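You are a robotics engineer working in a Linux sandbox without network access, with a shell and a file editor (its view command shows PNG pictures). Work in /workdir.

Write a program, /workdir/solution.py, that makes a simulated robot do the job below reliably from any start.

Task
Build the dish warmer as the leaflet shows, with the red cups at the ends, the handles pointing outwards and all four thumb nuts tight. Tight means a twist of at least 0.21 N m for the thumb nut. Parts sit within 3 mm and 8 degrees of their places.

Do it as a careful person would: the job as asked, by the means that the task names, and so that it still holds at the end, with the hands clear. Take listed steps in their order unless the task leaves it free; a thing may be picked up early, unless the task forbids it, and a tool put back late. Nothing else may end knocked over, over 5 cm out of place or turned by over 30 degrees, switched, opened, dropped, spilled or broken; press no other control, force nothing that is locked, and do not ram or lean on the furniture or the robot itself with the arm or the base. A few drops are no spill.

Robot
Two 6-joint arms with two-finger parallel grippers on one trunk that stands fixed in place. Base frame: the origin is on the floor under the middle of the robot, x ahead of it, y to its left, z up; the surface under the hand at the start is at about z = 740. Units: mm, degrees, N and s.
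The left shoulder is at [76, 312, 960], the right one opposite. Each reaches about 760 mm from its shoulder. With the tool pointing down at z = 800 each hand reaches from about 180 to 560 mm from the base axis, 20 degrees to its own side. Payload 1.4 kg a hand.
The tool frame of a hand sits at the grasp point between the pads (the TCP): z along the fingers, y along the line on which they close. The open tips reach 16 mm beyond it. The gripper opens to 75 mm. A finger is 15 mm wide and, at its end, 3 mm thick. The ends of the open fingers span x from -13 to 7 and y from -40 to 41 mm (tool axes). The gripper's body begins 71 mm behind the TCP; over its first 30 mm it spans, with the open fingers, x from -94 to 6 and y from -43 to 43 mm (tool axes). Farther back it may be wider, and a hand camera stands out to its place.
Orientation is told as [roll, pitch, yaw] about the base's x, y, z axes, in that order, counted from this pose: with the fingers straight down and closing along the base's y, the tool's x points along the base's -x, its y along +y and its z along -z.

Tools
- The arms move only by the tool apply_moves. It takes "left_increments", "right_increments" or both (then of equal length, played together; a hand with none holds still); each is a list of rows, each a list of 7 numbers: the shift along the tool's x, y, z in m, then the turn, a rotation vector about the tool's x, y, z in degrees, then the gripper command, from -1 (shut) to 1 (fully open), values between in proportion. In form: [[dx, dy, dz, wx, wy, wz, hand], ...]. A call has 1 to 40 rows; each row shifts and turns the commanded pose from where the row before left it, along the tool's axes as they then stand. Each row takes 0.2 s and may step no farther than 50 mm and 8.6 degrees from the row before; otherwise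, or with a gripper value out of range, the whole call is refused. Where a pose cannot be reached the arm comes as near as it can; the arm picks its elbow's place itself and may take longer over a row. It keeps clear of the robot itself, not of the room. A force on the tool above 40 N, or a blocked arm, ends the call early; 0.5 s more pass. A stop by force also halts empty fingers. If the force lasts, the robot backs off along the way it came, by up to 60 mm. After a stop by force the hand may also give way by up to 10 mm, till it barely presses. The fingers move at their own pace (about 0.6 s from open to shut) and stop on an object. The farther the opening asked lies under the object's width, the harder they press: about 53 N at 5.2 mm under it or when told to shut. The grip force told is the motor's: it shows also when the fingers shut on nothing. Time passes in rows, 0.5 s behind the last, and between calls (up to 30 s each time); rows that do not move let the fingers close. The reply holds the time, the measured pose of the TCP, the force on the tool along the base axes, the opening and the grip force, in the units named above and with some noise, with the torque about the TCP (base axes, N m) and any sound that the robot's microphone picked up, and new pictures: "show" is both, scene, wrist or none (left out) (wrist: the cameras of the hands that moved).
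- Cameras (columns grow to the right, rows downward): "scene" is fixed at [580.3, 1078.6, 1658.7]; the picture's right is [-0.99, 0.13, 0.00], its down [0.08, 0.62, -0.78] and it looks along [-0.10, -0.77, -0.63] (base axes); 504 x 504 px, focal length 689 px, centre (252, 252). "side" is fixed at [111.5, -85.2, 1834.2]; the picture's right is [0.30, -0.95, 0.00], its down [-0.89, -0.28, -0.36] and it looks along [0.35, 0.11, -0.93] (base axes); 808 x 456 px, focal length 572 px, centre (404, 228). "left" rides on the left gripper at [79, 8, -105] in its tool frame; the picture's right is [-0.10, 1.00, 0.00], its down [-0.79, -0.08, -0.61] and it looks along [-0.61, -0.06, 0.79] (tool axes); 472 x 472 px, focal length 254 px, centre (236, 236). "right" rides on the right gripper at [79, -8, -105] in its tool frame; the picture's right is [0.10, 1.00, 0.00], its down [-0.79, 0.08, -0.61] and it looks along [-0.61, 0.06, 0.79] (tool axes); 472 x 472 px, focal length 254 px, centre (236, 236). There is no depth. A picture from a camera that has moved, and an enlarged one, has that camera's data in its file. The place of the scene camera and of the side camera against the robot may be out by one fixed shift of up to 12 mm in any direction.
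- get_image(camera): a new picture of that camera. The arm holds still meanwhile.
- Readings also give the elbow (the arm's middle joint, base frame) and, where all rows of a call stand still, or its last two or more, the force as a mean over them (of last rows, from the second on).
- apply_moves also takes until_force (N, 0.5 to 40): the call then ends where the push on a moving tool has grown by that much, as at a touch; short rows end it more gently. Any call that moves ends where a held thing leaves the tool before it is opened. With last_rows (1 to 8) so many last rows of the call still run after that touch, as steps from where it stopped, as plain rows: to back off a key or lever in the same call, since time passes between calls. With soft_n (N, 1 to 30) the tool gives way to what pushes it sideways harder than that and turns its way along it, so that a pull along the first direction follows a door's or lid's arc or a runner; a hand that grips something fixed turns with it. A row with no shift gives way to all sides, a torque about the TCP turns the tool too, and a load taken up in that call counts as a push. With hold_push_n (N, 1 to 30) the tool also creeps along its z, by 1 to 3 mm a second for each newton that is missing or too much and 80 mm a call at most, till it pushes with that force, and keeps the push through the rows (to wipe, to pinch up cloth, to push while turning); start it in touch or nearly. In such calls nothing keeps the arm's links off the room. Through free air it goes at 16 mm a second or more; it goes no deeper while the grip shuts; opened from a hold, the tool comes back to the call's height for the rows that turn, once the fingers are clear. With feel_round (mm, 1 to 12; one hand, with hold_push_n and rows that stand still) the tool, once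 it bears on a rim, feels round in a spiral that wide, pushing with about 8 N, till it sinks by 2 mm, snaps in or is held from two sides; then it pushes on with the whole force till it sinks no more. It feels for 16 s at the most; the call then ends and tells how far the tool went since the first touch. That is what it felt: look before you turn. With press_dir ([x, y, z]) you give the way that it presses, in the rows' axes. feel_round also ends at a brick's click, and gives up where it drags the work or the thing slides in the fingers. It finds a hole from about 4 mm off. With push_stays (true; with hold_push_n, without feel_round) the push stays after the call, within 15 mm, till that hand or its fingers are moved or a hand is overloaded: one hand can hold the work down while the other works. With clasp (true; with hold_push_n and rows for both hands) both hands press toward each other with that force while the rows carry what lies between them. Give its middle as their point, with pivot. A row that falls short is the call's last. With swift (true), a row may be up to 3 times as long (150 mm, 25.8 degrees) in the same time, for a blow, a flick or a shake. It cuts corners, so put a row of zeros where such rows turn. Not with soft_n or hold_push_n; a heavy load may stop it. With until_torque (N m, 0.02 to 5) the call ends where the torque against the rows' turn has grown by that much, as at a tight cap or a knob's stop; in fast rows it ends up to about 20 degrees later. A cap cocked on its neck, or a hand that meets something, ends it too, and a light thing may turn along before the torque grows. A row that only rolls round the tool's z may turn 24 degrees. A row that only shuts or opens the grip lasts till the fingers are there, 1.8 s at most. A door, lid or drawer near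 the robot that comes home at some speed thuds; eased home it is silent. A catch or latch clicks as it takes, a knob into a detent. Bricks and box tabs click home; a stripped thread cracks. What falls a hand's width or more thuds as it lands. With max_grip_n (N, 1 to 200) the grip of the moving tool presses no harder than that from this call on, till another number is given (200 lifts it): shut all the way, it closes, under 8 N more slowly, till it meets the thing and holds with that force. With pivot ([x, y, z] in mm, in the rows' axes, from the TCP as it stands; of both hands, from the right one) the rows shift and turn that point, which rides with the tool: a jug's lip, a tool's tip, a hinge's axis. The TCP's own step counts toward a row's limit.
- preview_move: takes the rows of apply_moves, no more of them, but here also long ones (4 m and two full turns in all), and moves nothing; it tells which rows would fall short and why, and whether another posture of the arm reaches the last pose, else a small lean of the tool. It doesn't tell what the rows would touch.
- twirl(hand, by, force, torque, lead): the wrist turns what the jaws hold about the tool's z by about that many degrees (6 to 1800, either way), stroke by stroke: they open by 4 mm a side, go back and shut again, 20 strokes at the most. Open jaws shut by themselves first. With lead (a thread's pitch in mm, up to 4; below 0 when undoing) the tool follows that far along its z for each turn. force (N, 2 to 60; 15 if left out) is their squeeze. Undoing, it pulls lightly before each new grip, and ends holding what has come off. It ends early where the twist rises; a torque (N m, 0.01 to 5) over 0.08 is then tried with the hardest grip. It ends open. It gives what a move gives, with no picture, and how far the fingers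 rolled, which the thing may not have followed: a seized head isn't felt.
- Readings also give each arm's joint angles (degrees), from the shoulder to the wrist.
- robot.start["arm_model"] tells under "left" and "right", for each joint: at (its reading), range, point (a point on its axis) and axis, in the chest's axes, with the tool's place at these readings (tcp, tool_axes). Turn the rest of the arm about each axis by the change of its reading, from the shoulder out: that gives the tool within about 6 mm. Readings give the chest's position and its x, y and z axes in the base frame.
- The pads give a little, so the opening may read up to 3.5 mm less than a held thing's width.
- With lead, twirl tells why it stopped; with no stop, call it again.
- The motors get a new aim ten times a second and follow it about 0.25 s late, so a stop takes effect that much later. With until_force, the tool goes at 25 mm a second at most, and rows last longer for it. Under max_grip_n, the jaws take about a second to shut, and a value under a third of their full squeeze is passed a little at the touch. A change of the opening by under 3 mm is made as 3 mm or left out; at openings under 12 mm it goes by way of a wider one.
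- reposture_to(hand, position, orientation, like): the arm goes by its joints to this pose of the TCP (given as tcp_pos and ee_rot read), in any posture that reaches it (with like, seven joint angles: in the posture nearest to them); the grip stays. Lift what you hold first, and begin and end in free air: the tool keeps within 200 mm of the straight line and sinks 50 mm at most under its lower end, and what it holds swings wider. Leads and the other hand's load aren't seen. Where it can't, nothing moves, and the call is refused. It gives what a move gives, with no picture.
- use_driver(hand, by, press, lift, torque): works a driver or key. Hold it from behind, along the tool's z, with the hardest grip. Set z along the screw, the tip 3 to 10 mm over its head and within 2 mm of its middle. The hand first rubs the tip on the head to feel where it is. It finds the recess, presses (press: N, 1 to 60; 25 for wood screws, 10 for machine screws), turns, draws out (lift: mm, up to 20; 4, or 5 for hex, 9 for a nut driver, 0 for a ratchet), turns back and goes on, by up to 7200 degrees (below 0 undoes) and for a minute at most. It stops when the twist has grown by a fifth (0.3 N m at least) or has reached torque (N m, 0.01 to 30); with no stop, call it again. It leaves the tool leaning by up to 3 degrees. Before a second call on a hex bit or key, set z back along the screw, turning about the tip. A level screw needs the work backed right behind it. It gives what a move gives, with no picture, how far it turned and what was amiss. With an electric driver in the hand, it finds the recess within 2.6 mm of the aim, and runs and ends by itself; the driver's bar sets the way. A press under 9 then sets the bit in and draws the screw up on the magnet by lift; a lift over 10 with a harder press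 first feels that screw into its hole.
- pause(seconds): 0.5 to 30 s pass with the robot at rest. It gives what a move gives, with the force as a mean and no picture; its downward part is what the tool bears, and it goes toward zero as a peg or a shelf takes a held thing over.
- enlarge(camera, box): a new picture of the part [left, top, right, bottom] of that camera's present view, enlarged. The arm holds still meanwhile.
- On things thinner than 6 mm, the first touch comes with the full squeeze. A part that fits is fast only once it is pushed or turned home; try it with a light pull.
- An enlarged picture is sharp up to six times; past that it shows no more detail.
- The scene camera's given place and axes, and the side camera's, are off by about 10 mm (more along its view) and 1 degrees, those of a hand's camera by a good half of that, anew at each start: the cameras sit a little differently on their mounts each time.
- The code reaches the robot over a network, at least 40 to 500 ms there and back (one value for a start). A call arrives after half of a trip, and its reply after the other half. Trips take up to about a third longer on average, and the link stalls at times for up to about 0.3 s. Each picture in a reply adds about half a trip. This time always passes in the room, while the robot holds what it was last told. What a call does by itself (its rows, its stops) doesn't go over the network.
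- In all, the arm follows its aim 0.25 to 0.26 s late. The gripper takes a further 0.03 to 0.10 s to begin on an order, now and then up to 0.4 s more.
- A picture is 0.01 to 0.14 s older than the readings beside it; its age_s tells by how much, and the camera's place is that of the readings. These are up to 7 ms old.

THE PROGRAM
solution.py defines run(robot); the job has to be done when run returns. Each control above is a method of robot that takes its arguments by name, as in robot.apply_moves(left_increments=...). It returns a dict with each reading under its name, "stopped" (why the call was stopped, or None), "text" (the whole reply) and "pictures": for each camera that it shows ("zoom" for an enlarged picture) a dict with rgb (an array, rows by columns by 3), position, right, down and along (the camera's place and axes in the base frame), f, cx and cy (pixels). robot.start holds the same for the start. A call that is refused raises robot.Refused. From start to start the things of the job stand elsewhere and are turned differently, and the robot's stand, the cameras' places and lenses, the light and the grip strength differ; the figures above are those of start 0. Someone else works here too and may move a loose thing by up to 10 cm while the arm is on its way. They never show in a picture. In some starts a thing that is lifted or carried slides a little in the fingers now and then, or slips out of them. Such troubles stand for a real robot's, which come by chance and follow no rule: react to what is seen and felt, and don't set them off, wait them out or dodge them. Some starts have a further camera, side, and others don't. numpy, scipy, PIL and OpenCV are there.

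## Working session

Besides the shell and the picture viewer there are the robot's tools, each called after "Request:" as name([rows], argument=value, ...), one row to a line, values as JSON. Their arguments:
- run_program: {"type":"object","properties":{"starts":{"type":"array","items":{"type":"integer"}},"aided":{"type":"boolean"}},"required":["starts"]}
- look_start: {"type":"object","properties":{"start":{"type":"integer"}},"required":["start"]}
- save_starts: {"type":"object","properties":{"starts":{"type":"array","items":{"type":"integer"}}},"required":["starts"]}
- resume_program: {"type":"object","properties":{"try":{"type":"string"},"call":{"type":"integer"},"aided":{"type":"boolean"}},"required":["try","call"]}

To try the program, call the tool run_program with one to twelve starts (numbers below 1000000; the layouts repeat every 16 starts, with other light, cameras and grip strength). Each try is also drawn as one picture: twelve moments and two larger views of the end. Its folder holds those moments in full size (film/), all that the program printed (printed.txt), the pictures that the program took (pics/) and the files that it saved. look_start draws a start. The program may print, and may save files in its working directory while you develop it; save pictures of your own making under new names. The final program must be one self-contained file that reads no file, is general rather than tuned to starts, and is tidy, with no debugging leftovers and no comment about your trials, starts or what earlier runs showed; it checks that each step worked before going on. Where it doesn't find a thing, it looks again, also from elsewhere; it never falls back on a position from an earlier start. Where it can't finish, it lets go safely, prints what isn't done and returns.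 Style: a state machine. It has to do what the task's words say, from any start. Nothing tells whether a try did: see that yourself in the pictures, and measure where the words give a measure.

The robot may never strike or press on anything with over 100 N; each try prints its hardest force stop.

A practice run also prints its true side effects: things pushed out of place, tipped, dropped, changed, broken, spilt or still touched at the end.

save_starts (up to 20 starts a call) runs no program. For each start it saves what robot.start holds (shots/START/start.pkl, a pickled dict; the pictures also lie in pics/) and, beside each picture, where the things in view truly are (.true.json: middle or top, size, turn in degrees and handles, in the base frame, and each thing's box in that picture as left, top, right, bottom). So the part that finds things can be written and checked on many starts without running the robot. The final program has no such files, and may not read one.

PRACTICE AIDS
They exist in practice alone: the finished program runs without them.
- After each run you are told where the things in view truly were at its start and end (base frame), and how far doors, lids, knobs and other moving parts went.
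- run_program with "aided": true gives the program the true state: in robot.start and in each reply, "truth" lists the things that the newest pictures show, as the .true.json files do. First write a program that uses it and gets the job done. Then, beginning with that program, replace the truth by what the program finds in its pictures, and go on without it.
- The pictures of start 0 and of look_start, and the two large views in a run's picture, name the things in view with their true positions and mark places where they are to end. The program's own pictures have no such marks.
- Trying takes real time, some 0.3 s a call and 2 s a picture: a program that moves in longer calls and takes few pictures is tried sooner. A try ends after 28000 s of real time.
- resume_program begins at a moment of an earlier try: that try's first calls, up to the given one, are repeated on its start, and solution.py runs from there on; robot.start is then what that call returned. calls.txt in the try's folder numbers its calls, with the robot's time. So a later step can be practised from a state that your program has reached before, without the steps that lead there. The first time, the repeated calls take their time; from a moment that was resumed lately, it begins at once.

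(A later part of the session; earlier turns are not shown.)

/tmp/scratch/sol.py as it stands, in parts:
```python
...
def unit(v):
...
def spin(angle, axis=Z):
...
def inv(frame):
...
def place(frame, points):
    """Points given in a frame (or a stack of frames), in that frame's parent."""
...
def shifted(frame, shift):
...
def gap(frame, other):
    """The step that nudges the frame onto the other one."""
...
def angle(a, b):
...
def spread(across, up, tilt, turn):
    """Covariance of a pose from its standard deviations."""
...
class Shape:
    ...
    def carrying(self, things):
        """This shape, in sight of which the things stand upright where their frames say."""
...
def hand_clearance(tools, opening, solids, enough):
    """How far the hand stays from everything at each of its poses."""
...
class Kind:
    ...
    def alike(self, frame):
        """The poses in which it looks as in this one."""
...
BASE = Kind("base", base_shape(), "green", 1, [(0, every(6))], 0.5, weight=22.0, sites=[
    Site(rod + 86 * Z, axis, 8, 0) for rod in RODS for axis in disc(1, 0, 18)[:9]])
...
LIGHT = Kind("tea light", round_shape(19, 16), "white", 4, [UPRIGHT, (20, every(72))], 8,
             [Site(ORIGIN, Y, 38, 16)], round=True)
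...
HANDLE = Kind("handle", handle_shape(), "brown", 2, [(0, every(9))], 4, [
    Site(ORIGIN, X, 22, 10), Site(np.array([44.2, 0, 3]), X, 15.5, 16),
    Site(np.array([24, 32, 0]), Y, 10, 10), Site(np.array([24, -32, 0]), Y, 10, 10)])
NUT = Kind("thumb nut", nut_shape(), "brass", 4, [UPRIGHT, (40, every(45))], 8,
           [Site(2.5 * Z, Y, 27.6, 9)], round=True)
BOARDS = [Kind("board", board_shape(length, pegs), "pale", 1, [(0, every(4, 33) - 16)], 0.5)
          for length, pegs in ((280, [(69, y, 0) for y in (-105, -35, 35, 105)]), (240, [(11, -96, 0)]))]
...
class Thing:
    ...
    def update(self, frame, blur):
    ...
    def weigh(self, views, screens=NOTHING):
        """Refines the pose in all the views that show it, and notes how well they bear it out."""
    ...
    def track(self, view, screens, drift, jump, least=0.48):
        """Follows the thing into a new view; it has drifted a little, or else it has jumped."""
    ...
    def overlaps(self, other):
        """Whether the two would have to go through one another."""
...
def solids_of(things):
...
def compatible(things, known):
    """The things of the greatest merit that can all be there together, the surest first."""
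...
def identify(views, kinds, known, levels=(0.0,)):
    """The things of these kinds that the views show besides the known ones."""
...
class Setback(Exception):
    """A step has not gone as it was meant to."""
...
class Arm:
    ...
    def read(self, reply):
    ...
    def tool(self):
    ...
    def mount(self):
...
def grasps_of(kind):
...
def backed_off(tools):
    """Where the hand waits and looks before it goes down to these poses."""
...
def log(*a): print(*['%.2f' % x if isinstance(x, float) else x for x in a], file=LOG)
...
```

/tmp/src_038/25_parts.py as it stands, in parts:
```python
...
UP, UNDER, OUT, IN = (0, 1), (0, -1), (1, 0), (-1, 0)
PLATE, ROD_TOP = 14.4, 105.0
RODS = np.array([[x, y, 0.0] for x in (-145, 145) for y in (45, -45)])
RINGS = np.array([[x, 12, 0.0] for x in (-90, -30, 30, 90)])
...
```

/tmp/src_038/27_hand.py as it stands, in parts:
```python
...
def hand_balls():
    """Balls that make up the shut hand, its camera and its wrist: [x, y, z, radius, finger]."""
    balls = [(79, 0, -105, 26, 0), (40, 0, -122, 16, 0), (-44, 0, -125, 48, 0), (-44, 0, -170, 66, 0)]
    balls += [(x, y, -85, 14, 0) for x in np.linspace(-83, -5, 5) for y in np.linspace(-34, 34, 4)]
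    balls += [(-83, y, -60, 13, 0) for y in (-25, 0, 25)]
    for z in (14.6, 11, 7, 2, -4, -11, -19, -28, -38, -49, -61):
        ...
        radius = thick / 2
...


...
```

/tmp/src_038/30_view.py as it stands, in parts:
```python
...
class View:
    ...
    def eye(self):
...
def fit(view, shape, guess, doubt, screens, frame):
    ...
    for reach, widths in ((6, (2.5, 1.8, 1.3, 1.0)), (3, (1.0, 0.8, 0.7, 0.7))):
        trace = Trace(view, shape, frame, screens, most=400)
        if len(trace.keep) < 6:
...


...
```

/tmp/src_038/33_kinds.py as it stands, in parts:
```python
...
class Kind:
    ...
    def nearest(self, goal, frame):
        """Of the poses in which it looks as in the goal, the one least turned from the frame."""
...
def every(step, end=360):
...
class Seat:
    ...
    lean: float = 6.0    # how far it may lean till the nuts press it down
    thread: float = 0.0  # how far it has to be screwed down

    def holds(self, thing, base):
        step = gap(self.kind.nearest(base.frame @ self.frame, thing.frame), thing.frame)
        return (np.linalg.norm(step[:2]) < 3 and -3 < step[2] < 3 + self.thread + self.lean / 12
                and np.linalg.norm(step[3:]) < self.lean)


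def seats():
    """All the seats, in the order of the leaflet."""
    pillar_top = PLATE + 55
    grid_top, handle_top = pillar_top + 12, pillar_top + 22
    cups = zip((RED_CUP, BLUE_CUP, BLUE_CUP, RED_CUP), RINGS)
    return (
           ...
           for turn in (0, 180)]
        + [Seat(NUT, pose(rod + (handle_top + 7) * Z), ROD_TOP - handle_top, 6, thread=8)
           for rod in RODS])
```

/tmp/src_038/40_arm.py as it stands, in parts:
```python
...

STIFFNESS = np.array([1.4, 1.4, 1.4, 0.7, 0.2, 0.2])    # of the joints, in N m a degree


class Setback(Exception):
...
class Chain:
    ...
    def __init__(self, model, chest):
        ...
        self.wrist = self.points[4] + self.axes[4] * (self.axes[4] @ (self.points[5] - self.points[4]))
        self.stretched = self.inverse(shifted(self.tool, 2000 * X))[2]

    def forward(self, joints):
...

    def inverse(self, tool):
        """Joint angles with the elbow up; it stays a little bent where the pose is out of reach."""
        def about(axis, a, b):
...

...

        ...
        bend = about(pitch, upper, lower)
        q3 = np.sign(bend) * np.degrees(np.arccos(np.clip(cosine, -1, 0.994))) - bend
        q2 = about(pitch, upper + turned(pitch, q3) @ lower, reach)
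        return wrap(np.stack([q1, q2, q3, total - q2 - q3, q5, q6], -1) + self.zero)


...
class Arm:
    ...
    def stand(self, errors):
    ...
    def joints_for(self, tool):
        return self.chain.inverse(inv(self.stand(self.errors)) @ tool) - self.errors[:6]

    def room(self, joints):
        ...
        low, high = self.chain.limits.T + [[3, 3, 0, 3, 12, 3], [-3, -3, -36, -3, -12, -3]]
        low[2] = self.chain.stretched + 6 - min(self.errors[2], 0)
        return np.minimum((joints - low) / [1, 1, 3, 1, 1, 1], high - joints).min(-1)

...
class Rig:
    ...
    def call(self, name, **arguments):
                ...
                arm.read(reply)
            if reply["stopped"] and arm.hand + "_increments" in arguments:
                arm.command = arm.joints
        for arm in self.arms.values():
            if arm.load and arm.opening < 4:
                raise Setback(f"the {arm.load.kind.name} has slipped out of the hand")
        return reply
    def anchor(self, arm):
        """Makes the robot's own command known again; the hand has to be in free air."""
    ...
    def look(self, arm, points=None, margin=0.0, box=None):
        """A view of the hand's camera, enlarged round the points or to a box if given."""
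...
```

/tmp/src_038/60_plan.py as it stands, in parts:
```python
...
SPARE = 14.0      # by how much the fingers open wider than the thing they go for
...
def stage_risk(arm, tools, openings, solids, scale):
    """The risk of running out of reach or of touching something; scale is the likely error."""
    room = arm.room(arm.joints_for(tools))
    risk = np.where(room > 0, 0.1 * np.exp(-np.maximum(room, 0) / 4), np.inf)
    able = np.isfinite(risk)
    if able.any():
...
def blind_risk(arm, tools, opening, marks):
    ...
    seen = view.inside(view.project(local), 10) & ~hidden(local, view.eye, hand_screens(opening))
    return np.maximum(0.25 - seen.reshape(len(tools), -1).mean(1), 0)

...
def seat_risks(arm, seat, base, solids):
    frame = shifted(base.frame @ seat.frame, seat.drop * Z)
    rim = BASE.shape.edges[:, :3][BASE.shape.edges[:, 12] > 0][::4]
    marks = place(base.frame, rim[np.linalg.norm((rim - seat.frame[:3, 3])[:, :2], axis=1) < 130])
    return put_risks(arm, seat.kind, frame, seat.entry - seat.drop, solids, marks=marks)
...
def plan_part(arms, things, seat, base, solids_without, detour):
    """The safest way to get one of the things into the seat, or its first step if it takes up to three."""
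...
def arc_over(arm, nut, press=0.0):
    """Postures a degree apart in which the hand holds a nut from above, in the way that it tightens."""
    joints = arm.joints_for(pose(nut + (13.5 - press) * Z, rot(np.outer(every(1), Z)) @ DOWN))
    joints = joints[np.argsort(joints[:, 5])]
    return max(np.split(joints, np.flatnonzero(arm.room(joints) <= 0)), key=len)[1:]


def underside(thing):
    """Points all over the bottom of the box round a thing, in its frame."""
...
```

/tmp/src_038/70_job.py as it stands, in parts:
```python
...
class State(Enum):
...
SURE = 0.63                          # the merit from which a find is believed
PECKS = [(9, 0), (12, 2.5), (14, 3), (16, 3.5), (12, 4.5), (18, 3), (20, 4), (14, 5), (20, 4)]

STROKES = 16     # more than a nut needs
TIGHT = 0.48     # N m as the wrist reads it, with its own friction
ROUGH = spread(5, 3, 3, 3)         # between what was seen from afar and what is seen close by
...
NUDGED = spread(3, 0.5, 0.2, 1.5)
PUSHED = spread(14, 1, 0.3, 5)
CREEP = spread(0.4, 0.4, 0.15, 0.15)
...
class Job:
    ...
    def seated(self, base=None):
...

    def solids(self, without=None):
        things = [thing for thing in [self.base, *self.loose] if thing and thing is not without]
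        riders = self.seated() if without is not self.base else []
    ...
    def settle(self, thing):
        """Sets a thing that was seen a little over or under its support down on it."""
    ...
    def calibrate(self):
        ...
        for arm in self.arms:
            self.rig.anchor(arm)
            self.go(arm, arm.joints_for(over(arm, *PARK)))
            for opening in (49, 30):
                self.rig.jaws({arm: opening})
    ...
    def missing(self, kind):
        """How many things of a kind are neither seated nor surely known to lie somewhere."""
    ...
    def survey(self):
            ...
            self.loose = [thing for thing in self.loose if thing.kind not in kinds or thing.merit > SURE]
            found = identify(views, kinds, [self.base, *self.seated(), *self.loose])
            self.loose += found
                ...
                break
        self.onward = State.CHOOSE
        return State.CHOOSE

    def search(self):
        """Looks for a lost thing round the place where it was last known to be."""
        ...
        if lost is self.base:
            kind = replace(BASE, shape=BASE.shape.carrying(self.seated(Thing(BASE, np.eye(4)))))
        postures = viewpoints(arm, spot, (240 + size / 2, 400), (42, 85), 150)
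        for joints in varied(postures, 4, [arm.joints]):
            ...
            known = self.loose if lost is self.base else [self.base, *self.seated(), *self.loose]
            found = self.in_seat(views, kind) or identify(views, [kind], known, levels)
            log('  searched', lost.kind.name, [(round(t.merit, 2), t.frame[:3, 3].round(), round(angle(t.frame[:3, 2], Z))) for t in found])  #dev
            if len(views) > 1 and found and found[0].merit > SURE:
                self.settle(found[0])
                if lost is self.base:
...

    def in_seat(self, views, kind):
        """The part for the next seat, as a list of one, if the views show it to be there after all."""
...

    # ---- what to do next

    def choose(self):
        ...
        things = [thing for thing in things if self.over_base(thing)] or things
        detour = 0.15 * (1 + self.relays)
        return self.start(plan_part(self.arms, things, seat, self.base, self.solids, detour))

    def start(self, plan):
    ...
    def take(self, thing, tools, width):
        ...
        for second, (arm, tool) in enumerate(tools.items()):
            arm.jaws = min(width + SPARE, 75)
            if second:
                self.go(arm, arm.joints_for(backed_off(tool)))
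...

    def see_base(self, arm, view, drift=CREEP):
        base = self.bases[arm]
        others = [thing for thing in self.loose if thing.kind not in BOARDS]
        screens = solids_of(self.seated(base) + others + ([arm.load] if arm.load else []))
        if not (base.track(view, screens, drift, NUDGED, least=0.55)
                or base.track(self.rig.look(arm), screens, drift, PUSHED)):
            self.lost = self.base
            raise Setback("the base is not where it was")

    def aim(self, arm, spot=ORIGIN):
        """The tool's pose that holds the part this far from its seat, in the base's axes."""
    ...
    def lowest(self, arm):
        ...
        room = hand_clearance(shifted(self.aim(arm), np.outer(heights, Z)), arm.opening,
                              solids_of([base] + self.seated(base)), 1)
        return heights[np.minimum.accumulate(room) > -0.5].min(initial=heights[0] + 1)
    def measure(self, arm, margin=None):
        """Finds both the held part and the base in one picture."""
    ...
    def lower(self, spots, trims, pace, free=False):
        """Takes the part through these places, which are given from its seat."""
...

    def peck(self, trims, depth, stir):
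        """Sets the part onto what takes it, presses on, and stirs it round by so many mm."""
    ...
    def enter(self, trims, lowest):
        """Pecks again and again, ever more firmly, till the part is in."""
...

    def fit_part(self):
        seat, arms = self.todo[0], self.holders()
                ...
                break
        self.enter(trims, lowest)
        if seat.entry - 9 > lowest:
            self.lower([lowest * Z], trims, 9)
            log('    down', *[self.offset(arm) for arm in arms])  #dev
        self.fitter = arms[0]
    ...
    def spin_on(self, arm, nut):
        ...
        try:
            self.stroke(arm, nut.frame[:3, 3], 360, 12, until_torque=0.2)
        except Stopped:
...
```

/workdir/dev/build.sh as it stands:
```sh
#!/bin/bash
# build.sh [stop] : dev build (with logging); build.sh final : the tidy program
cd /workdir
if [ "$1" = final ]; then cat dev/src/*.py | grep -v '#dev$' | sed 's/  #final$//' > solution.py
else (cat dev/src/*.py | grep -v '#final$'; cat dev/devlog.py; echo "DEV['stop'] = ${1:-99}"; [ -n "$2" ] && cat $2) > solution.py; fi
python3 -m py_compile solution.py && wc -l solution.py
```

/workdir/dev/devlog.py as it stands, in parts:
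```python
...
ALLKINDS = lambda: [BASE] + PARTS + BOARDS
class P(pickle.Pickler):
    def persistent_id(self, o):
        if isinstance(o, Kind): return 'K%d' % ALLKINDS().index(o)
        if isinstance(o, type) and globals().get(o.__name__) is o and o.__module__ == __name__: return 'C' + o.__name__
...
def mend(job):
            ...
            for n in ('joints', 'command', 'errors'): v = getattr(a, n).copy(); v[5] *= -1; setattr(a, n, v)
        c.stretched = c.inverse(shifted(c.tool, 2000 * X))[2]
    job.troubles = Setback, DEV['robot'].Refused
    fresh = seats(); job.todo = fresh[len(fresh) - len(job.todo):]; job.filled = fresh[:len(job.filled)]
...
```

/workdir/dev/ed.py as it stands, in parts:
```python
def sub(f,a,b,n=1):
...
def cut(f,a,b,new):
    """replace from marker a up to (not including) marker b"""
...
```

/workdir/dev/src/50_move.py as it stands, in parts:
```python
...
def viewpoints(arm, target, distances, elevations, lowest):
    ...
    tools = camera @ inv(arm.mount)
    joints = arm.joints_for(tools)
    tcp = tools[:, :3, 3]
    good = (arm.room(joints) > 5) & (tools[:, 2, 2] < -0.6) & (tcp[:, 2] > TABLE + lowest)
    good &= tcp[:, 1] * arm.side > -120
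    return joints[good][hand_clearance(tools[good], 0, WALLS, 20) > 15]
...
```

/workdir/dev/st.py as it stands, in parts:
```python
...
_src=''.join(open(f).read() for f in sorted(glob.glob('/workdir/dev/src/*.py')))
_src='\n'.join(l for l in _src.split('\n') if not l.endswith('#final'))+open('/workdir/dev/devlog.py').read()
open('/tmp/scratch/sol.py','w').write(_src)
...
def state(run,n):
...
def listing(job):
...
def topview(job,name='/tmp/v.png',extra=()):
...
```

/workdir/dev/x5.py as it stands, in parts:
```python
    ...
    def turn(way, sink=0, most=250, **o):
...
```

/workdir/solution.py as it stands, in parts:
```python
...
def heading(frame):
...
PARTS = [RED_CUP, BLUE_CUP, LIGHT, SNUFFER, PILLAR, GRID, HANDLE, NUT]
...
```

```bash
cd /workdir; cat dev/ed.py; cat > /tmp/e.py <<'EOF'
exec(open('/workdir/dev/ed.py').read())
# --- shoulder
sub('25_parts.py','PLATE, ROD_TOP = 14.4, 105.0\n','PLATE, SHOULDER, ROD_TOP = 14.4, 91.4, 105.0    # over its shoulder a rod is a thin threaded stud\n')
sub('33_kinds.py','''    thread: float = 0.0  # how far it has to be screwed down

    def holds(self, thing, base):
        step = gap(self.kind.nearest(base.frame @ self.frame, thing.frame), thing.frame)
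        return (np.linalg.norm(step[:2]) < 3 and -3 < step[2] < 3 + self.thread + self.lean / 12
                and np.linalg.norm(step[3:]) < self.lean)
''','''    thread: float = 0.0  # how far it has to be screwed down

    @property
    def ledges(self):
        """The heights over its seat at which the part may catch on its way down."""
        shoulder = self.entry - (ROD_TOP - SHOULDER)
        return [self.entry, shoulder] if shoulder > 5 else [self.entry]

    def holds(self, thing, base):
        step = gap(self.kind.nearest(base.frame @ self.frame, thing.frame), thing.frame)
        return (np.linalg.norm(step[:2]) < 3 + self.thread / 5 and np.linalg.norm(step[3:]) < self.lean
                and -3 < step[2] < 3 + 1.25 * self.thread + self.lean / 12)
''')
sub('33_kinds.py','ROD_TOP - handle_top, 6, thread=8)','ROD_TOP - handle_top, 8, thread=8)')
cut('70_job.py','    def peck(self, trims, depth, stir):','    def fit_part(self):','''    def peck(self, trims, ledge, depth, stir):
        """Sets the part onto a ledge, presses on, and stirs it round and across by so many mm."""
        stirs = place(spin(np.r_[every(45), every(160, 1440)]), (stir, 0, ledge - depth)) if stir else []
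        self.lower([(ledge + 4) * Z, (ledge + 1) * Z, (ledge - depth) * Z, *stirs, (ledge - depth) * Z], trims, 3)
        for arm in trims:
            self.measure(arm)

    def trim(self, arm, trim, ledge):
        """A better trim for a part that is stuck: the touch tells its true height, and so its distance."""
        offset = self.offset(arm)
        sight = unit(arm.tool[:3, :3] @ (12 * Z - arm.mount[:3, 3])) @ self.bases[arm].frame[:3, :3]
        error = np.clip(offset[2], ledge - 2, ledge) - offset[2]
        if np.linalg.norm(offset[:2]) < 8:
            offset += 0.7 * sight * np.clip(error / min(sight[2], -0.4), -6, 6)
        log('    stuck', ledge, offset, 'trim', trim)  #dev
        return np.clip(trim - 0.7 * offset * [1, 1, 0], -5, 5)

    def get_past(self, ledge, pecks, trims, lowest):
        """Pecks again and again, ever more firmly; says whether the part has got past the ledge."""
        past = max(ledge - pecks[0][0] + 5, (ledge + lowest) / 2)
        for depth, stir in pecks:
            self.peck(trims, ledge, depth, stir)
            offsets = {arm: self.offset(arm) for arm in trims}
            stuck = [arm for arm, (x, y, z) in offsets.items() if z > past or np.hypot(x, y) > 5]
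            if not stuck:
                return True
            trims.update({arm: self.trim(arm, trims[arm], ledge) for arm in stuck})
        return False

''')
sub('70_job.py','''        self.enter(trims, lowest)
        if seat.entry - 9 > lowest:
            self.lower([lowest * Z], trims, 9)
''','''        if not self.get_past(seat.entry, PECKS, trims, lowest):
            raise Setback(f"the {seat.kind.name} does not go into its seat")
        past = all(self.get_past(ledge, PECKS[1:], trims, lowest)
                   for ledge in seat.ledges[1:] if ledge > lowest + 4)
        if past and min(self.offset(arm)[2] for arm in arms) > lowest + 2:
            self.lower([lowest * Z], trims, 9)
''')
EOF
python3 /tmp/e.py; grep -n "def fit_part" -A36 dev/src/70_job.py
```

```text
def sub(f,a,b,n=1):
    f='/workdir/dev/src/'+f if '/' not in f else f
    s=open(f).read(); assert a in s,(f,a[:80]); assert n==0 or s.count(a)==n,(f,a[:80],s.count(a)); open(f,'w').write(s.replace(a,b))
def cut(f,a,b,new):
    """replace from marker a up to (not including) marker b"""
    f='/workdir/dev/src/'+f if '/' not in f else f
    s=open(f).read(); assert s.count(a)==1,(f,a,s.count(a)); i=s.index(a); j=s.index(b,i+len(a)) if b else len(s); open(f,'w').write(s[:i]+new+s[j:])
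522:    def fit_part(self):
523-        seat, arms = self.todo[0], self.holders()
524-        if len(arms) == 1:
525-            self.travel(arms[0], shifted(self.plan.put, (seat.entry - seat.drop + 25) * Z))
526-        for arm in arms:
527-            self.bases[arm] = replace(self.base, doubt=spread(3, 2, 0.6, 0.8))
528-            self.measure(arm, 200)
529-        lowest = max(seat.drop, *(self.lowest(arm) for arm in arms))
530-        log('    lowest', lowest)  #dev
531-        if lowest > max(seat.entry / 2, min(seat.entry + 2, 10), seat.drop):
532-            raise Setback(f"the {seat.kind.name} lies badly in the hand")
533-        trims = dict.fromkeys(arms, ORIGIN)
534-        for height in (7, 5, 5):
535-            self.lower([(seat.entry + height) * Z], trims, 8, free=True)
536-            for arm in arms:
537-                self.measure(arm)
538-            if max(np.linalg.norm(self.offset(arm)[:2]) for arm in arms) < 2.5:
539-                break
540-        if not self.get_past(seat.entry, PECKS, trims, lowest):
541-            raise Setback(f"the {seat.kind.name} does not go into its seat")
542-        past = all(self.get_past(ledge, PECKS[1:], trims, lowest)
543-                   for ledge in seat.ledges[1:] if ledge > lowest + 4)
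544-        if past and min(self.offset(arm)[2] for arm in arms) > lowest + 2:
545-            self.lower([lowest * Z], trims, 9)
546-            log('    down', *[self.offset(arm) for arm in arms])  #dev
547-        self.fitter = arms[0]
548-        self.let_go(max(seat.entry, 20) + 20)
549-        return State.CHECK
550-
551-    def check(self):
552-        seat, arm = self.todo[0], self.fitter
553-        base = self.bases[arm]
554-        part = Thing(seat.kind, shifted(base.frame @ seat.frame, seat.thread * Z), spread(2, 3, 4, 1))
555-        view = self.rig.look(arm, part.skin, 35)
556-        self.loose.append(part)
557-        self.see_base(arm, view, CREEP * 4)
558-        self.base.frame = levelled(base)
```

```bash
cd /workdir; grep -nE "SETBACK|stuck|offset|lowest|==|down" runs/038_start81/log.txt | awk -F: '$1>1' | sed -n '/LIFT_GRID/,$p' | cut -c1-140 | head -90
```

```text
664:== LIFT_GRID call 392 t 656.10 cpu 48.46
694:== CHOOSE call 413 t 693.80 cpu 49.00
695:== LIFT_GRID call 413 t 693.80 cpu 49.00
709:== FIT call 422 t 712.10 cpu 49.26
713:    offset [ 0.67 -4.19 55.72] tilt 0.31
717:    offset [ 0.06 -5.76 56.48] tilt 0.92
718:    lowest 1.00
724:    offset [-0.97 -4.79 41.63] tilt 0.86
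728:    offset [-0.55 -4.22 40.67] tilt 0.39
734:    offset [-1.23 -3.23 40.63] tilt 0.76
738:    offset [-1.25 -0.91 38.54] tilt 0.64
744:    offset [-1.21 -3.23 40.04] tilt 0.76
748:    offset [-1.4  -0.38 38.32] tilt 0.60
754:    offset [-0.06 -0.17 26.3 ] tilt 0.15
758:    offset [-0.43  1.29 26.14] tilt 1.05
761:    down [-0.07 -0.   19.43] [-1.73  1.66 17.51]
764:== CHECK call 440 t 727.30 cpu 50.71
768:SETBACK the grid does not sit right
769:== RECOVER call 441 t 727.30 cpu 50.88
770:== CHOOSE call 443 t 729.10 cpu 50.89
771:== SEARCH call 443 t 729.10 cpu 50.89
785:== SURVEY call 452 t 760.50 cpu 67.41
806:== CHOOSE call 504 t 830.70 cpu 80.02
807:SETBACK no grid is in sight
808:== RECOVER call 504 t 830.70 cpu 80.02
809:== CHOOSE call 506 t 835.00 cpu 80.03
810:== SEARCH call 506 t 835.00 cpu 80.03
823:== SURVEY call 514 t 867.50 cpu 98.94
844:== CHOOSE call 566 t 936.60 cpu 110.49
845:SETBACK no grid is in sight
846:== RECOVER call 566 t 936.60 cpu 110.49
847:== CHOOSE call 568 t 940.60 cpu 110.49
848:== SEARCH call 568 t 940.60 cpu 110.49
861:== SURVEY call 576 t 972.70 cpu 127.71
882:== CHOOSE call 628 t 1041.00 cpu 138.92
883:SETBACK no grid is in sight
884:== RECOVER call 628 t 1041.00 cpu 138.92
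885:== CHOOSE call 630 t 1044.90 cpu 138.93
886:== SEARCH call 630 t 1044.90 cpu 138.93
899:== SURVEY call 638 t 1072.40 cpu 155.24
920:== CHOOSE call 690 t 1140.40 cpu 166.53
921:SETBACK no grid is in sight
922:== RECOVER call 690 t 1140.40 cpu 166.53
923:== CHOOSE call 692 t 1144.30 cpu 166.53
924:== SEARCH call 692 t 1144.30 cpu 166.53
937:== SURVEY call 700 t 1172.50 cpu 184.20
958:== CHOOSE call 752 t 1242.60 cpu 196.40
959:SETBACK no grid is in sight
960:== RECOVER call 752 t 1242.60 cpu 196.40
961:== CHOOSE call 754 t 1246.70 cpu 196.41
962:== SEARCH call 754 t 1246.70 cpu 196.41
975:== SURVEY call 762 t 1276.90 cpu 215.09
996:== CHOOSE call 814 t 1344.70 cpu 226.14
997:SETBACK no grid is in sight
998:== RECOVER call 814 t 1344.70 cpu 226.14
999:== CHOOSE call 816 t 1348.80 cpu 226.15
1000:== SEARCH call 816 t 1348.80 cpu 226.15
1013:== SURVEY call 824 t 1378.80 cpu 241.50
1034:== CHOOSE call 876 t 1449.10 cpu 254.69
1035:SETBACK no grid is in sight
1036:== RECOVER call 876 t 1449.10 cpu 254.69
1037:== CHOOSE call 878 t 1453.00 cpu 254.70
1038:== SEARCH call 878 t 1453.00 cpu 254.70
1051:== SURVEY call 886 t 1482.30 cpu 273.49
1072:== CHOOSE call 938 t 1550.70 cpu 284.71
1073:SETBACK no grid is in sight
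1074:== GIVE_UP call 938 t 1550.70 cpu 284.72
```

```bash
cd /workdir; cat > /tmp/e.py <<'EOF'
exec(open('/workdir/dev/ed.py').read())
sub('70_job.py','''    def get_past(self, ledge, pecks, trims, lowest):
        """Pecks again and again, ever more firmly; says whether the part has got past the ledge."""
        past = max(ledge - pecks[0][0] + 5, (ledge + lowest) / 2)
''','''    def get_past(self, ledge, past, pecks, trims):
        """Pecks at a ledge again and again, ever more firmly; says if the part has got down past it."""
''')
sub('70_job.py','''        if not self.get_past(seat.entry, PECKS, trims, lowest):
            raise Setback(f"the {seat.kind.name} does not go into its seat")
        past = all(self.get_past(ledge, PECKS[1:], trims, lowest)
''','''        if not self.get_past(seat.entry, max(seat.entry - 4, (seat.entry + lowest) / 2), PECKS, trims):
            raise Setback(f"the {seat.kind.name} does not go into its seat")
        past = all(self.get_past(ledge, max(ledge - 7, lowest + 2), PECKS[1:], trims)
''')
# --- the base with what it carries
sub('70_job.py','''    def solids(self, without=None):
        things''','''    def dressed(self):
        """The base and the parts that sit snugly on it, as one kind of thing."""
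        riders, nuts = [], [seat.frame[0, 3] for seat in self.filled if seat.kind is NUT]
        for seat in self.filled:
            droops = seat.kind is HANDLE and not any(x * seat.frame[0, 3] > 0 for x in nuts)
            if seat.kind is not LIGHT:
                riders.append(Thing(seat.kind, seat.frame @ DROOP if droops else seat.frame))
        return replace(BASE, shape=BASE.shape.carrying(riders))

    def solids(self, without=None):
        things''')
sub('70_job.py','''STROKES = 16     # more than a nut needs''','''DROOP = shifted(spin(8.5, Y), 1.6 * Z)    # how a handle hangs on its rods till a nut presses it down

STROKES = 24     # more than a nut needs''')
sub('70_job.py','''            kind = replace(BASE, shape=BASE.shape.carrying(self.seated(Thing(BASE, np.eye(4)))))
''','''            kind = self.dressed()
''')
cut('70_job.py','    def see_base(self, arm, view, drift=CREEP):','    def aim(self','''    def see_base(self, arm, view, drift=CREEP):
        base = self.bases[arm]
        others = [thing for thing in self.seated(base) if thing.kind is LIGHT]
        others += [thing for thing in [*self.loose, arm.load] if thing and thing.kind not in BOARDS]
        if not (base.track(view, solids_of(others), drift, NUDGED, least=0.52)
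                or base.track(self.rig.look(arm), solids_of(others), drift, PUSHED)):
            self.lost = self.base
            raise Setback("the base is not where it was")

''')
sub('70_job.py','''self.bases[arm] = replace(self.base, doubt=spread(3, 2, 0.6, 0.8))''','''self.bases[arm] = Thing(self.dressed(), self.base.frame, spread(3, 2, 0.6, 0.8))''')
sub('70_job.py','''                              solids_of([base] + self.seated(base)), 1)''','''                              solids_of([base] + self.seated(base)), 1)''')
sub('30_view.py','screens, most=400)','screens, most=900)')
sub('70_job.py','until_torque=0.2)','until_torque=0.32)')
# --- commands after a stop
sub('40_arm.py','''            if reply["stopped"] and arm.hand + "_increments" in arguments:''','''            if reply["stopped"]:''')
sub('40_arm.py','''        arm.command = arm.joints
        self.call("reposture_to", hand=arm.hand, position=tool[:3, 3].tolist(),
                  orientation=turn.tolist(), like=arm.posture)
''','''        joints = arm.joints
        with suppress(self.robot.Refused):
            self.call("reposture_to", hand=arm.hand, position=tool[:3, 3].tolist(),
                      orientation=turn.tolist(), like=arm.posture)
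            arm.command = joints
''')
sub('70_job.py','''            arm.jaws = min(width + SPARE, 75)
''','''            self.rig.anchor(arm)
            arm.jaws = min(width + SPARE, 75)
''')
# --- stretched elbow
sub('40_arm.py','''        self.stretched = self.inverse(shifted(self.tool, 2000 * X))[2]
''','')
sub('40_arm.py','''    def inverse(self, tool):
        """Joint angles with the elbow up; it stays a little bent where the pose is out of reach."""''','''    def inverse(self, tool, stretched=-np.inf):
        """Joint angles with the elbow up; it stays at the stretched angle where the pose is too far."""''')
sub('40_arm.py','''        q3 = np.sign(bend) * np.degrees(np.arccos(np.clip(cosine, -1, 0.994))) - bend
''','''        q3 = np.sign(bend) * np.degrees(np.arccos(np.clip(cosine, -1, 1))) - bend
        q3 = np.maximum(q3, stretched - self.zero[2])
''')
sub('40_arm.py','''        return self.chain.inverse(inv(self.stand(self.errors)) @ tool) - self.errors[:6]''','''        joints = self.chain.inverse(inv(self.stand(self.errors)) @ tool, STRETCHED + self.errors[2])
        return joints - self.errors[:6]''')
sub('40_arm.py','''        low[2] = self.chain.stretched + 6 - min(self.errors[2], 0)
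''','''        low[2] = STRETCHED + 0.3
''')
sub('40_arm.py','''# of the joints, in N m a degree
''','''# of the joints, in N m a degree
STRETCHED = 26.0    # the elbow's least angle; with a straighter arm the force readings go wild
''')
sub('60_plan.py','''    room = arm.room(arm.joints_for(tools))
    risk = np.where(room > 0, 0.1 * np.exp(-np.maximum(room, 0) / 4), np.inf)
''','''    joints = arm.joints_for(tools)
    room, stoop = arm.room(joints), np.maximum(joints[:, 1] - 76, 0)
    risk = np.where(room > 0, 0.1 * np.exp(-np.maximum(room, 0) / 4) + 0.03 * stoop, np.inf)
''')
sub('27_hand.py','(79, 0, -105, 26, 0)','(79, 0, -105, 20, 0)')
# --- marks
sub('60_plan.py','''    return np.maximum(0.25 - seen.reshape(len(tools), -1).mean(1), 0)''','''    return 2.5 * np.maximum(0.3 - seen.reshape(len(tools), -1).mean(1), 0)''')
sub('/workdir/dev/devlog.py','''        if isinstance(o, Kind): return 'K%d' % ALLKINDS().index(o)''','''        if isinstance(o, Kind): return 'K%d' % (ALLKINDS().index(o) if o.name != 'base' else 0)''')
sub('/workdir/dev/devlog.py','''        c.stretched = c.inverse(shifted(c.tool, 2000 * X))[2]
''','')
EOF
python3 /tmp/e.py
cat > /tmp/t.py <<'EOF'
exec(open('/workdir/dev/st.py').read())
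job=state('038_start92',242)
for a in job.arms:
    print(a.chain.inverse(shifted(a.chain.tool,2000*X)), a.errors[:6], a.chain.limits.T)
EOF
python3 /tmp/t.py; grep -n "stretched" dev/src/*
```

```text
[-4.81 82.86 13.76 83.81 89.8   4.04] [-1.14  0.04  0.9   3.26  0.61 -2.3 ] [[-148.  -88.    2.  -88.    2. -118.]
 [ 173.  118.  175.   88.  178.  118.]]
[-3.37 83.02 13.76 83.33 90.26 -2.61] [ 1.78  0.08  0.86 -0.72  2.56  1.89] [[-148.  -88.    2.  -88.    2. -118.]
 [ 173.  118.  175.   88.  178.  118.]]
dev/src/40_arm.py:37:    def inverse(self, tool, stretched=-np.inf):
dev/src/40_arm.py:38:        """Joint angles with the elbow up; it stays at the stretched angle where the pose is too far."""
dev/src/40_arm.py:68:        q3 = np.maximum(q3, stretched - self.zero[2])
dev/src/40_arm.py:137:        """Degrees left to a joint's limit, or to a stretched or folded elbow; negative if none."""
```

```bash
cd /workdir; cat > /tmp/e.py <<'EOF'
exec(open('/workdir/dev/ed.py').read())
sub('60_plan.py','''    rim = BASE.shape.edges[:, :3][BASE.shape.edges[:, 12] > 0][::4]
''','''    edges = base.kind.shape.edges
    rim = edges[edges[:, 12] > 0, :3][::4]
''')
sub('70_job.py','''        detour = 0.15 * (1 + self.relays)
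        return self.start(plan_part(self.arms, things, seat, self.base, self.solids, detour))''','''        base, detour = replace(self.base, kind=self.dressed()), 0.15 * (1 + self.relays)
        return self.start(plan_part(self.arms, things, seat, base, self.solids, detour))''')
sub('70_job.py','''            found = self.in_seat(views, kind) or identify(views, [kind], known, levels)
''','''            found = self.likely(views, replace(lost, kind=kind), known) or identify(views, [kind], known, levels)
''')
sub('70_job.py','''found[0].merit > SURE:
                self.settle(found[0])''','''found[0].merit > SURE - 0.03 * (len(views) - 2):
                self.settle(found[0])''')
cut('70_job.py','    def in_seat(self, views, kind):','    # ---- what to do next','''    def likely(self, views, lost, known):
        """The lost thing, as a list of one, if the views show it where it was or over the next seat."""
        seat, guesses = self.todo[0], [Thing(lost.kind, lost.frame, ROUGH)]
        if lost.kind is seat.kind:
            guesses += [Thing(seat.kind, shifted(self.base.frame @ seat.frame, height * Z), spread(2, 4, 3, 1))
                        for height in (seat.thread, *seat.ledges)]
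        for guess in guesses:
            guess.weigh(views, solids_of(thing for thing in known if thing.kind not in BOARDS))
        log('  likely', [(round(t.merit, 2), t.frame[:3, 3].round()) for t in guesses])  #dev
        twins = [thing for thing in known if thing.kind is lost.kind]
        return compatible([guess for guess in guesses if guess.merit > SURE
                           and not any(guess.overlaps(twin) for twin in twins)], known)[:1]

''')
EOF
python3 /tmp/e.py; dev/build.sh; (time python3 dev/dry.py runs/037_start6[4568] 036_start37 036_start39 > /tmp/d1.txt 2>&1) 2>&1 | grep real & python3 dev/dry.py runs/037_start7* 038_start92:242 036_start42 036_start43 > /tmp/d2.txt 2>&1; wait; cat /tmp/d1.txt /tmp/d2.txt
```

```text
2451 solution.py
real	1m24.298s
037_start64 L0 OK 18s HAUL base x2 0.15 (350,0,90) h8; snuffer r 0.44 0/15 relay; snuffer r 0.26 45/45; grid inf; HAUL grid x2 0.54 (573,5,91) h8; grid 0.32; handle r 0.27 30/30
037_start65 L1 FAIL 23s blue cup l 0.01 0/0 relay; HAUL base x2 0.22 (350,0,-90) h40; SETBACK the snuffer cannot be reached (array([ 510., -361.,  752.]), array([0., 0., 1.]))
037_start66 L2 OK 9s HAUL base x2 0.12 (350,-40,-90) h8; tea light l 0.26 22/22; grid 0.98; handle r 0.43 37/38 relay
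037_start68 L4 OK 9s HAUL base x2 0.19 (330,0,-90) h40; tea light l 0.28 30/30; grid inf; HAUL grid x2 0.65 (569,-141,91) h8; grid 0.46; handle r 0.51 38/38 relay; handle r 0.26 30/30
036_start37 L5 OK 15s HAUL base x2 0.21 (350,0,90) h8; tea light l 0.27 30/30; tea light l 0.27 30/30; tea light l 0.27 30/30; tea light l 0.27 30/30; pillar l 0.51 45/0 relay; grid inf; HAUL grid x1 0.49 (597,-2,90) h3; grid 0.40; handle r 0.46 23/22 relay; handle r 0.29 23/23; handle r 0.86 39/45 relay
036_start39 L7 OK 10s blue cup l 0.01 8/8 relay; HAUL base x2 0.23 (340,0,-90) h40; tea light l 0.25 8/8; grid inf; HAUL grid x2 0.64 (570,-144,90) h8; grid 0.46; handle r 0.86 36/45 relay; handle r 0.31 23/23
037_start70 L6 OK 10s HAUL base x2 0.19 (330,0,-90) h40; pillar l 0.39 37/52 relay; grid 0.85; handle r 0.41 30/30
037_start72 L8 OK 13s red cup l 0.01 0/0 relay; HAUL base x2 0.21 (350,-10,-90) h40; tea light l 0.27 30/30; pillar l 0.42 45/45 relay; grid inf; HAUL grid x1 0.19 (520,-170,90) h3; grid 0.34; handle r 0.73 45/45 relay; handle l 0.40 0/0 relay
037_start73 L9 OK 16s HAUL base x2 0.22 (340,0,-90) h40; tea light l 0.29 30/30; tea light l 0.38 28/45; snuffer r 0.67 15/0 relay; snuffer r 0.43 37/52; grid inf; HAUL grid x2 0.70 (520,-30,90) h8; grid 0.28; handle r 0.27 30/30
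037_start76 L12 FAIL 6s HAUL base x2 0.13 (340,40,-90) h8; tea light l 0.46 45/45; SETBACK the tea light cannot be reached (array([744.,  69., 748.]), array([0., 0., 1.]))
038_start92 L12 OK 9s tea light l 0.48 45/45; grid inf; HAUL grid x2 0.55 (571,55,91) h8; grid 0.35; handle r 0.50 15/15 relay; handle r 0.49 23/22; thumb nut r 0.41 11/38 relay
036_start42 L10 OK 8s HAUL base x2 0.13 (350,0,-90) h8; grid inf; HAUL grid x2 0.54 (571,-8,88) h8; grid 0.32; handle r 0.28 30/30
036_start43 L11 OK 22s HAUL base x2 0.14 (350,-20,-90) h8; tea light l 0.26 22/22; tea light l 0.35 38/38; snuffer r 0.60 15/0 relay; snuffer r 0.44 37/52; pillar l 0.60 15/15 relay; grid inf; HAUL grid x1 0.21 (520,-50,90) h3; grid 0.29
```

```bash
cd /workdir; cat > /tmp/t.py <<'EOF'
exec(open('/workdir/dev/st.py').read())
def first(run):
    L=open('/workdir/runs/%s/log.txt'%run).read(); return state(run,int(L.split('== CHOOSE call ')[1].split()[0]))
for run in ('037_start76','038_start92'):
    job=first(run)
    t=max((t for t in job.loose if t.kind is LIGHT),key=lambda t:t.frame[0,3])
    print(run,t.frame[:3,3].round(),t.frame[:3,2].round(2))
    g=grasps_of(LIGHT)
    for arm in job.arms:
        tools=(t.kind.alike(t.frame)[:,None]@g.frames).reshape(-1,4,4)
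        lean=angle(tools[:,:3,2],-Z); j=arm.joints_for(tools); room=arm.room(j)
        cl=hand_clearance(tools,52,job.solids(t),20)
        jb=arm.joints_for(backed_off(tools)); 
        print(arm.hand,arm.errors.round(1))
        ok=(room>0)
        for k in sorted(np.flatnonzero(ok),key=lambda k:-cl[k])[:8]: print('   lean %.0f clear %.1f'%(lean[k],cl[k]),j[k].round(),'back room %.1f'%arm.room(jb[k]),tools[k,:3,3].round(),tools[k,:3,2].round(2))
EOF
python3 /tmp/t.py; grep -n "tea_light\|tea light" runs/038_start92/*.txt | head -5; ls runs/038_start92 | head -30
```

```text
037_start76 [744.  69. 748.] [0. 0. 1.]
left [-1.4 -0.7  1.1  3.2  0.7 -2.2  0.7 -0.  -1.3  0.3  0.1  0.2 -5.5  2.7  4.8 -0.4 -0.2 -0.2]
   lean 60 clear -13.7 [ 23.  86.  31.   0. 100.  -4.] back room 8.4 [734.  71. 762.] [ 0.86 -0.12 -0.5 ]
   lean 60 clear -13.7 [19. 84. 34. -2. 84.  5.] back room 9.0 [735.  73. 762.] [ 0.8  -0.34 -0.5 ]
   lean 60 clear -15.2 [19. 85. 34. -2. 84.  5.] back room 9.0 [735.  73. 761.] [ 0.8  -0.34 -0.5 ]
   lean 60 clear -15.2 [ 23.  86.  31.   0. 100.  -4.] back room 8.4 [734.  71. 761.] [ 0.86 -0.12 -0.5 ]
   lean 60 clear -17.2 [19. 85. 34. -2. 84.  5.] back room 9.0 [735.  73. 759.] [ 0.8  -0.34 -0.5 ]
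   lean 60 clear -17.2 [ 23.  86.  31.  -0. 100.  -4.] back room 8.4 [734.  71. 759.] [ 0.86 -0.12 -0.5 ]
   lean 60 clear -19.2 [19. 85. 33. -2. 84.  5.] back room 9.1 [735.  73. 757.] [ 0.8  -0.34 -0.5 ]
   lean 60 clear -19.2 [ 23.  87.  30.  -0. 100.  -4.] back room 8.4 [734.  71. 757.] [ 0.86 -0.12 -0.5 ]
right [ 2.  -0.2  0.1  0.1  2.6  2.  -0.7  0.  -2.4 -0.1 -0.3  0.2  1.8  3.   5.   0.3 -0.8 -0. ]
038_start92 [720. 389. 748.] [ 0. -0.  1.]
left [-1.1  0.   0.9  3.3  0.6 -2.3  0.6  0.4 -2.1  0.1 -0.6  0.1 -7.3  2.1 -0.9 -0.6  0.5  0. ]
   lean 45 clear 8.7 [ -3.  81.  31.  23. 107. -16.] back room 5.1 [713. 385. 765.] [ 0.61  0.35 -0.71]
   lean 45 clear 7.9 [ -3.  81.  31.  23. 107. -16.] back room 5.2 [713. 385. 763.] [ 0.61  0.35 -0.71]
   lean 45 clear 5.9 [ -3.  81.  31.  22. 107. -16.] back room 5.3 [713. 385. 761.] [ 0.61  0.35 -0.71]
   lean 45 clear 3.9 [ -3.  81.  31.  22. 107. -16.] back room 5.4 [713. 385. 759.] [ 0.61  0.35 -0.71]
   lean 45 clear 3.5 [-8. 76. 41. 15. 83.  9.] back room 8.0 [712. 389. 765.] [ 0.71 -0.   -0.71]
   lean 45 clear 3.5 [-8. 76. 41. 15. 83.  9.] back room 8.1 [712. 389. 763.] [ 0.71 -0.   -0.71]
   lean 45 clear 3.5 [-8. 76. 41. 14. 83.  9.] back room 8.1 [712. 389. 761.] [ 0.71 -0.   -0.71]
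   lean 45 clear 3.5 [-8. 76. 41. 14. 83.  9.] back room 8.2 [712. 389. 759.] [ 0.71 -0.   -0.71]
right [ 1.8  0.1  0.9 -0.7  2.6  1.9 -0.6 -0.4  1.4  0.  -0.4  0.2  1.7  0.2 -4.   0.4  0.3  0. ]
runs/038_start92/log.txt:57:  found tea light 0.78 [557. 542. 755.] tilt 25 head 147
runs/038_start92/log.txt:58:  found tea light 0.78 [522. 431. 756.] tilt 0 head 0
runs/038_start92/log.txt:62:  found tea light 0.75 [526. 328. 756.] tilt 0 head 0
runs/038_start92/log.txt:66:  found tea light 0.74 [720. 389. 748.] tilt 0 head 0
runs/038_start92/log.txt:261:  plan tea light left 0.15 direct [526. 328. 756.] lean 0/0 put [331. -50. 793.]
calls.txt
film
film.png
log.txt
moves.pkl
pics
printed.txt
shots.pkl
solution.py
state0045.pkl
state0083.pkl
state0105.pkl
state0113.pkl
state0123.pkl
state0130.pkl
state0140.pkl
state0148.pkl
state0160.pkl
state0167.pkl
state0181.pkl
state0188.pkl
state0202.pkl
state0210.pkl
state0220.pkl
state0228.pkl
state0242.pkl
state0250.pkl
state0259.pkl
state0267.pkl
state0276.pkl
```

```bash
cd /workdir; grep "found" runs/037_start76/log.txt | grep tea; cat > /tmp/t.py <<'EOF'
exec(open('/workdir/dev/st.py').read())
def first(run):
    L=open('/workdir/runs/%s/log.txt'%run).read(); return state(run,int(L.split('== CHOOSE call ')[1].split()[0]))
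job=first('037_start65'); listing(job); topview(job)
EOF
python3 /tmp/t.py; diff <(sed -n '/^LEAFLET/p' runs/037_start76/solution.py) <(sed -n '/^LEAFLET/p' solution.py); grep -n printed runs/037_start76/solution.py
```

```text
  found tea light 0.80 [718. 394. 748.] tilt 0 head -0
  found tea light 0.78 [520. 434. 756.] tilt 0 head 0
  found tea light 0.74 [525. 332. 756.] tilt 0 head 0
  found tea light 0.60 [749.  71. 751.] tilt 10 head 1
  found tea light 0.58 [746.  70. 748.] tilt 0 head 0
  found tea light 0.56 [744.  69. 748.] tilt 0 head -0
base [503. -51. 740.] -90
  thumb nut 0.86 [ 459. -277.  747.] tilt 0 head 0 [0. 0. 1.]
  thumb nut 0.84 [ 429. -334.  750.] tilt 40 head -91 [-0.64  0.07  0.77]
  thumb nut 0.83 [ 454. -480.  753.] tilt 0 head 0 [-0.  0.  1.]
  red cup 0.83 [455. 254. 758.] tilt 0 head 0 [-0. -0.  1.]
  thumb nut 0.83 [ 506. -440.  753.] tilt 0 head 0 [ 0. -0.  1.]
  snuffer 0.83 [ 510. -361.  752.] tilt 0 head 0 [0. 0. 1.]
  red cup 0.82 [370. 330. 750.] tilt 0 head 0 [-0.  0.  1.]
  tea light 0.82 [547. 251. 756.] tilt 0 head 0 [ 0. -0.  1.]
  handle 0.82 [ 567. -268.  745.] tilt 0 head -91 [-0.  0.  1.]
  tea light 0.81 [547. 391. 756.] tilt 0 head 0 [0. 0. 1.]
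  grid 0.81 [645. -74. 746.] tilt 0 head 89 [-0. -0.  1.]
  pillar 0.8 [634. 436. 768.] tilt 0 head 0 [-0. -0.  1.]
  blue cup 0.8 [456. 406. 758.] tilt 0 head 0 [-0. -0.  1.]
  tea light 0.8 [543. 334. 756.] tilt 0 head 0 [0. 0. 1.]
  tea light 0.79 [546. 180. 756.] tilt 0 head 0 [-0.  0.  1.]
  pillar 0.79 [616. 214. 776.] tilt 0 head 0 [-0.  0.  1.]
  blue cup 0.74 [394. 163. 750.] tilt 0 head 0 [ 0. -0.  1.]
  pillar 0.74 [652. 141. 768.] tilt 0 head 0 [-0. -0.  1.]
  pillar 0.73 [672. 355. 750.] tilt 90 head 96 [0.99 0.11 0.  ]
  board 0.69 [536. 286. 748.] tilt 0 head 0 [-0. -0.  1.]
  handle 0.66 [ 635. -472.  750.] tilt 4 head 91 [0.07 0.01 1.  ]
  board 0.55 [ 533. -368.  748.] tilt 0 head 0 [0. 0. 1.]
0a1
> LEAFLET = hull(corners((750, -330, 0), (900, 330, 1000)))    # the room that it may take up
```

View /tmp/v.png

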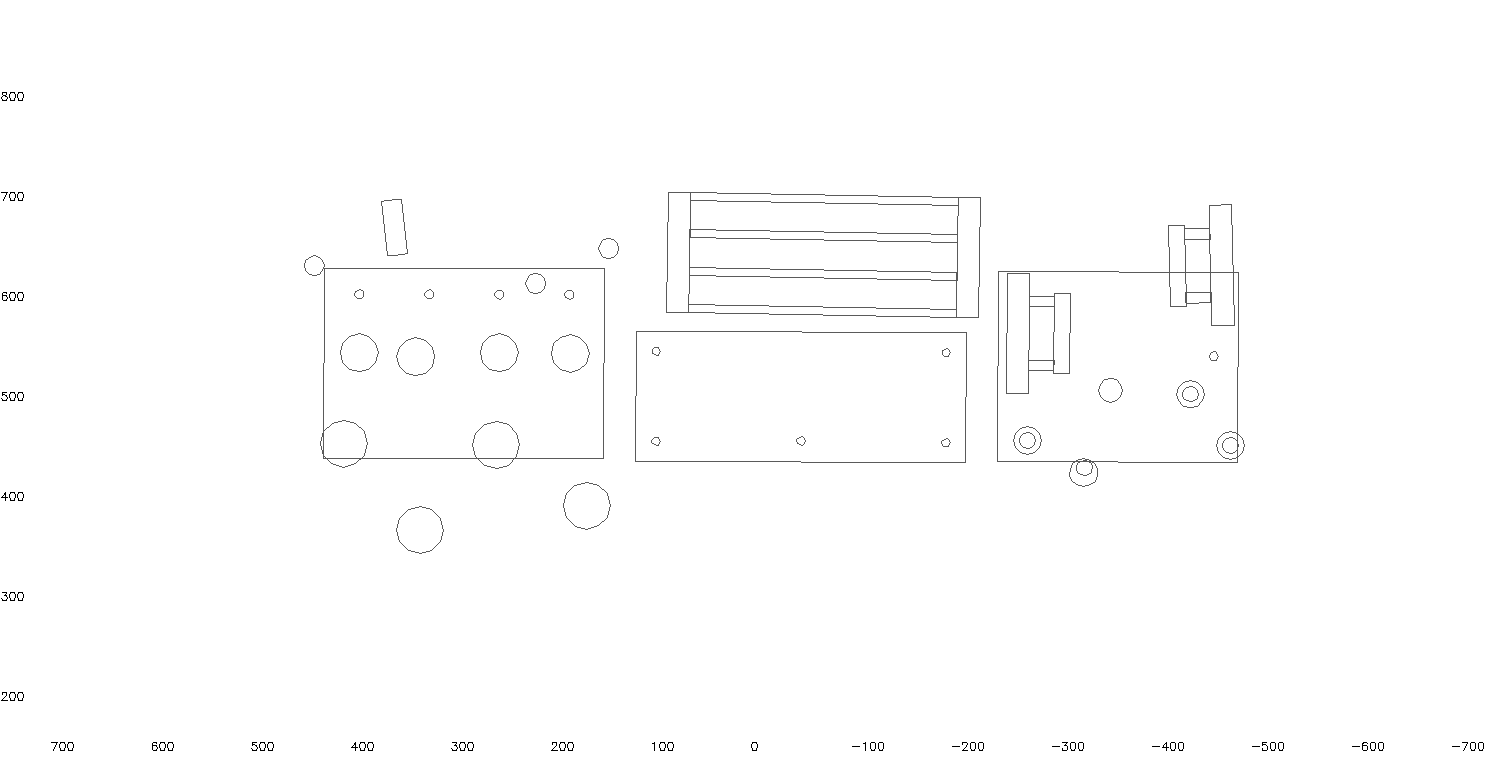

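```bash
cd /workdir; cat > /tmp/e.py <<'EOF'
exec(open('/workdir/dev/ed.py').read())
cut('70_job.py','''            found = identify(views, kinds, [self.base, *self.seated(), *self.loose])''','''        self.onward = State.CHOOSE
        return State.CHOOSE

    def search''','''            self.loose += identify(views, kinds, [self.base, *self.seated(), *self.loose])
            log('  round', [kind.name for kind in PARTS + BOARDS if self.missing(kind)])  #dev
            if not any(self.missing(kind) for kind in PARTS):
                break
        for thing in sorted(self.loose, key=lambda thing: thing.kind not in BOARDS):
            self.settle(thing)
            log('  found', thing.kind.name, thing.merit, thing.frame[:3, 3].round(), 'tilt %.0f head %.0f' % (angle(thing.frame[:3, 2], Z), heading(thing.frame)))  #dev
''')
EOF
python3 /tmp/e.py; sed -n '/def survey/,/def search/p' dev/src/70_job.py; dev/build.sh; rm -rf /tmp/src_039; cp -r dev/src /tmp/src_039; python3 -m pyflakes solution.py 2>/dev/null | head
```

```text
    def survey(self):
        views = []
        for round_, lookouts in enumerate((SURVEYS[:3], SURVEYS[3:6], SURVEYS[6:])):
            for arm in self.arms[::1 if round_ % 2 else -1]:
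                arm.jaws = 0
                for lookout in lookouts:
                    self.travel(arm, over(arm, *lookout))
                    views += [self.rig.look(arm, box=box) for box in TILES]
                    shot(views[-2], tag='survey'); shot(views[-1], tag='survey')  #dev
            kinds = [kind for kind in PARTS + BOARDS if self.missing(kind)]
            self.loose = [thing for thing in self.loose if thing.kind not in kinds or thing.merit > SURE]
            self.loose += identify(views, kinds, [self.base, *self.seated(), *self.loose])
            log('  round', [kind.name for kind in PARTS + BOARDS if self.missing(kind)])  #dev
            if not any(self.missing(kind) for kind in PARTS):
                break
        for thing in sorted(self.loose, key=lambda thing: thing.kind not in BOARDS):
            self.settle(thing)
            log('  found', thing.kind.name, thing.merit, thing.frame[:3, 3].round(), 'tilt %.0f head %.0f' % (angle(thing.frame[:3, 2], Z), heading(thing.frame)))  #dev
        self.onward = State.CHOOSE
        return State.CHOOSE

    def search(self):
2451 solution.py
```

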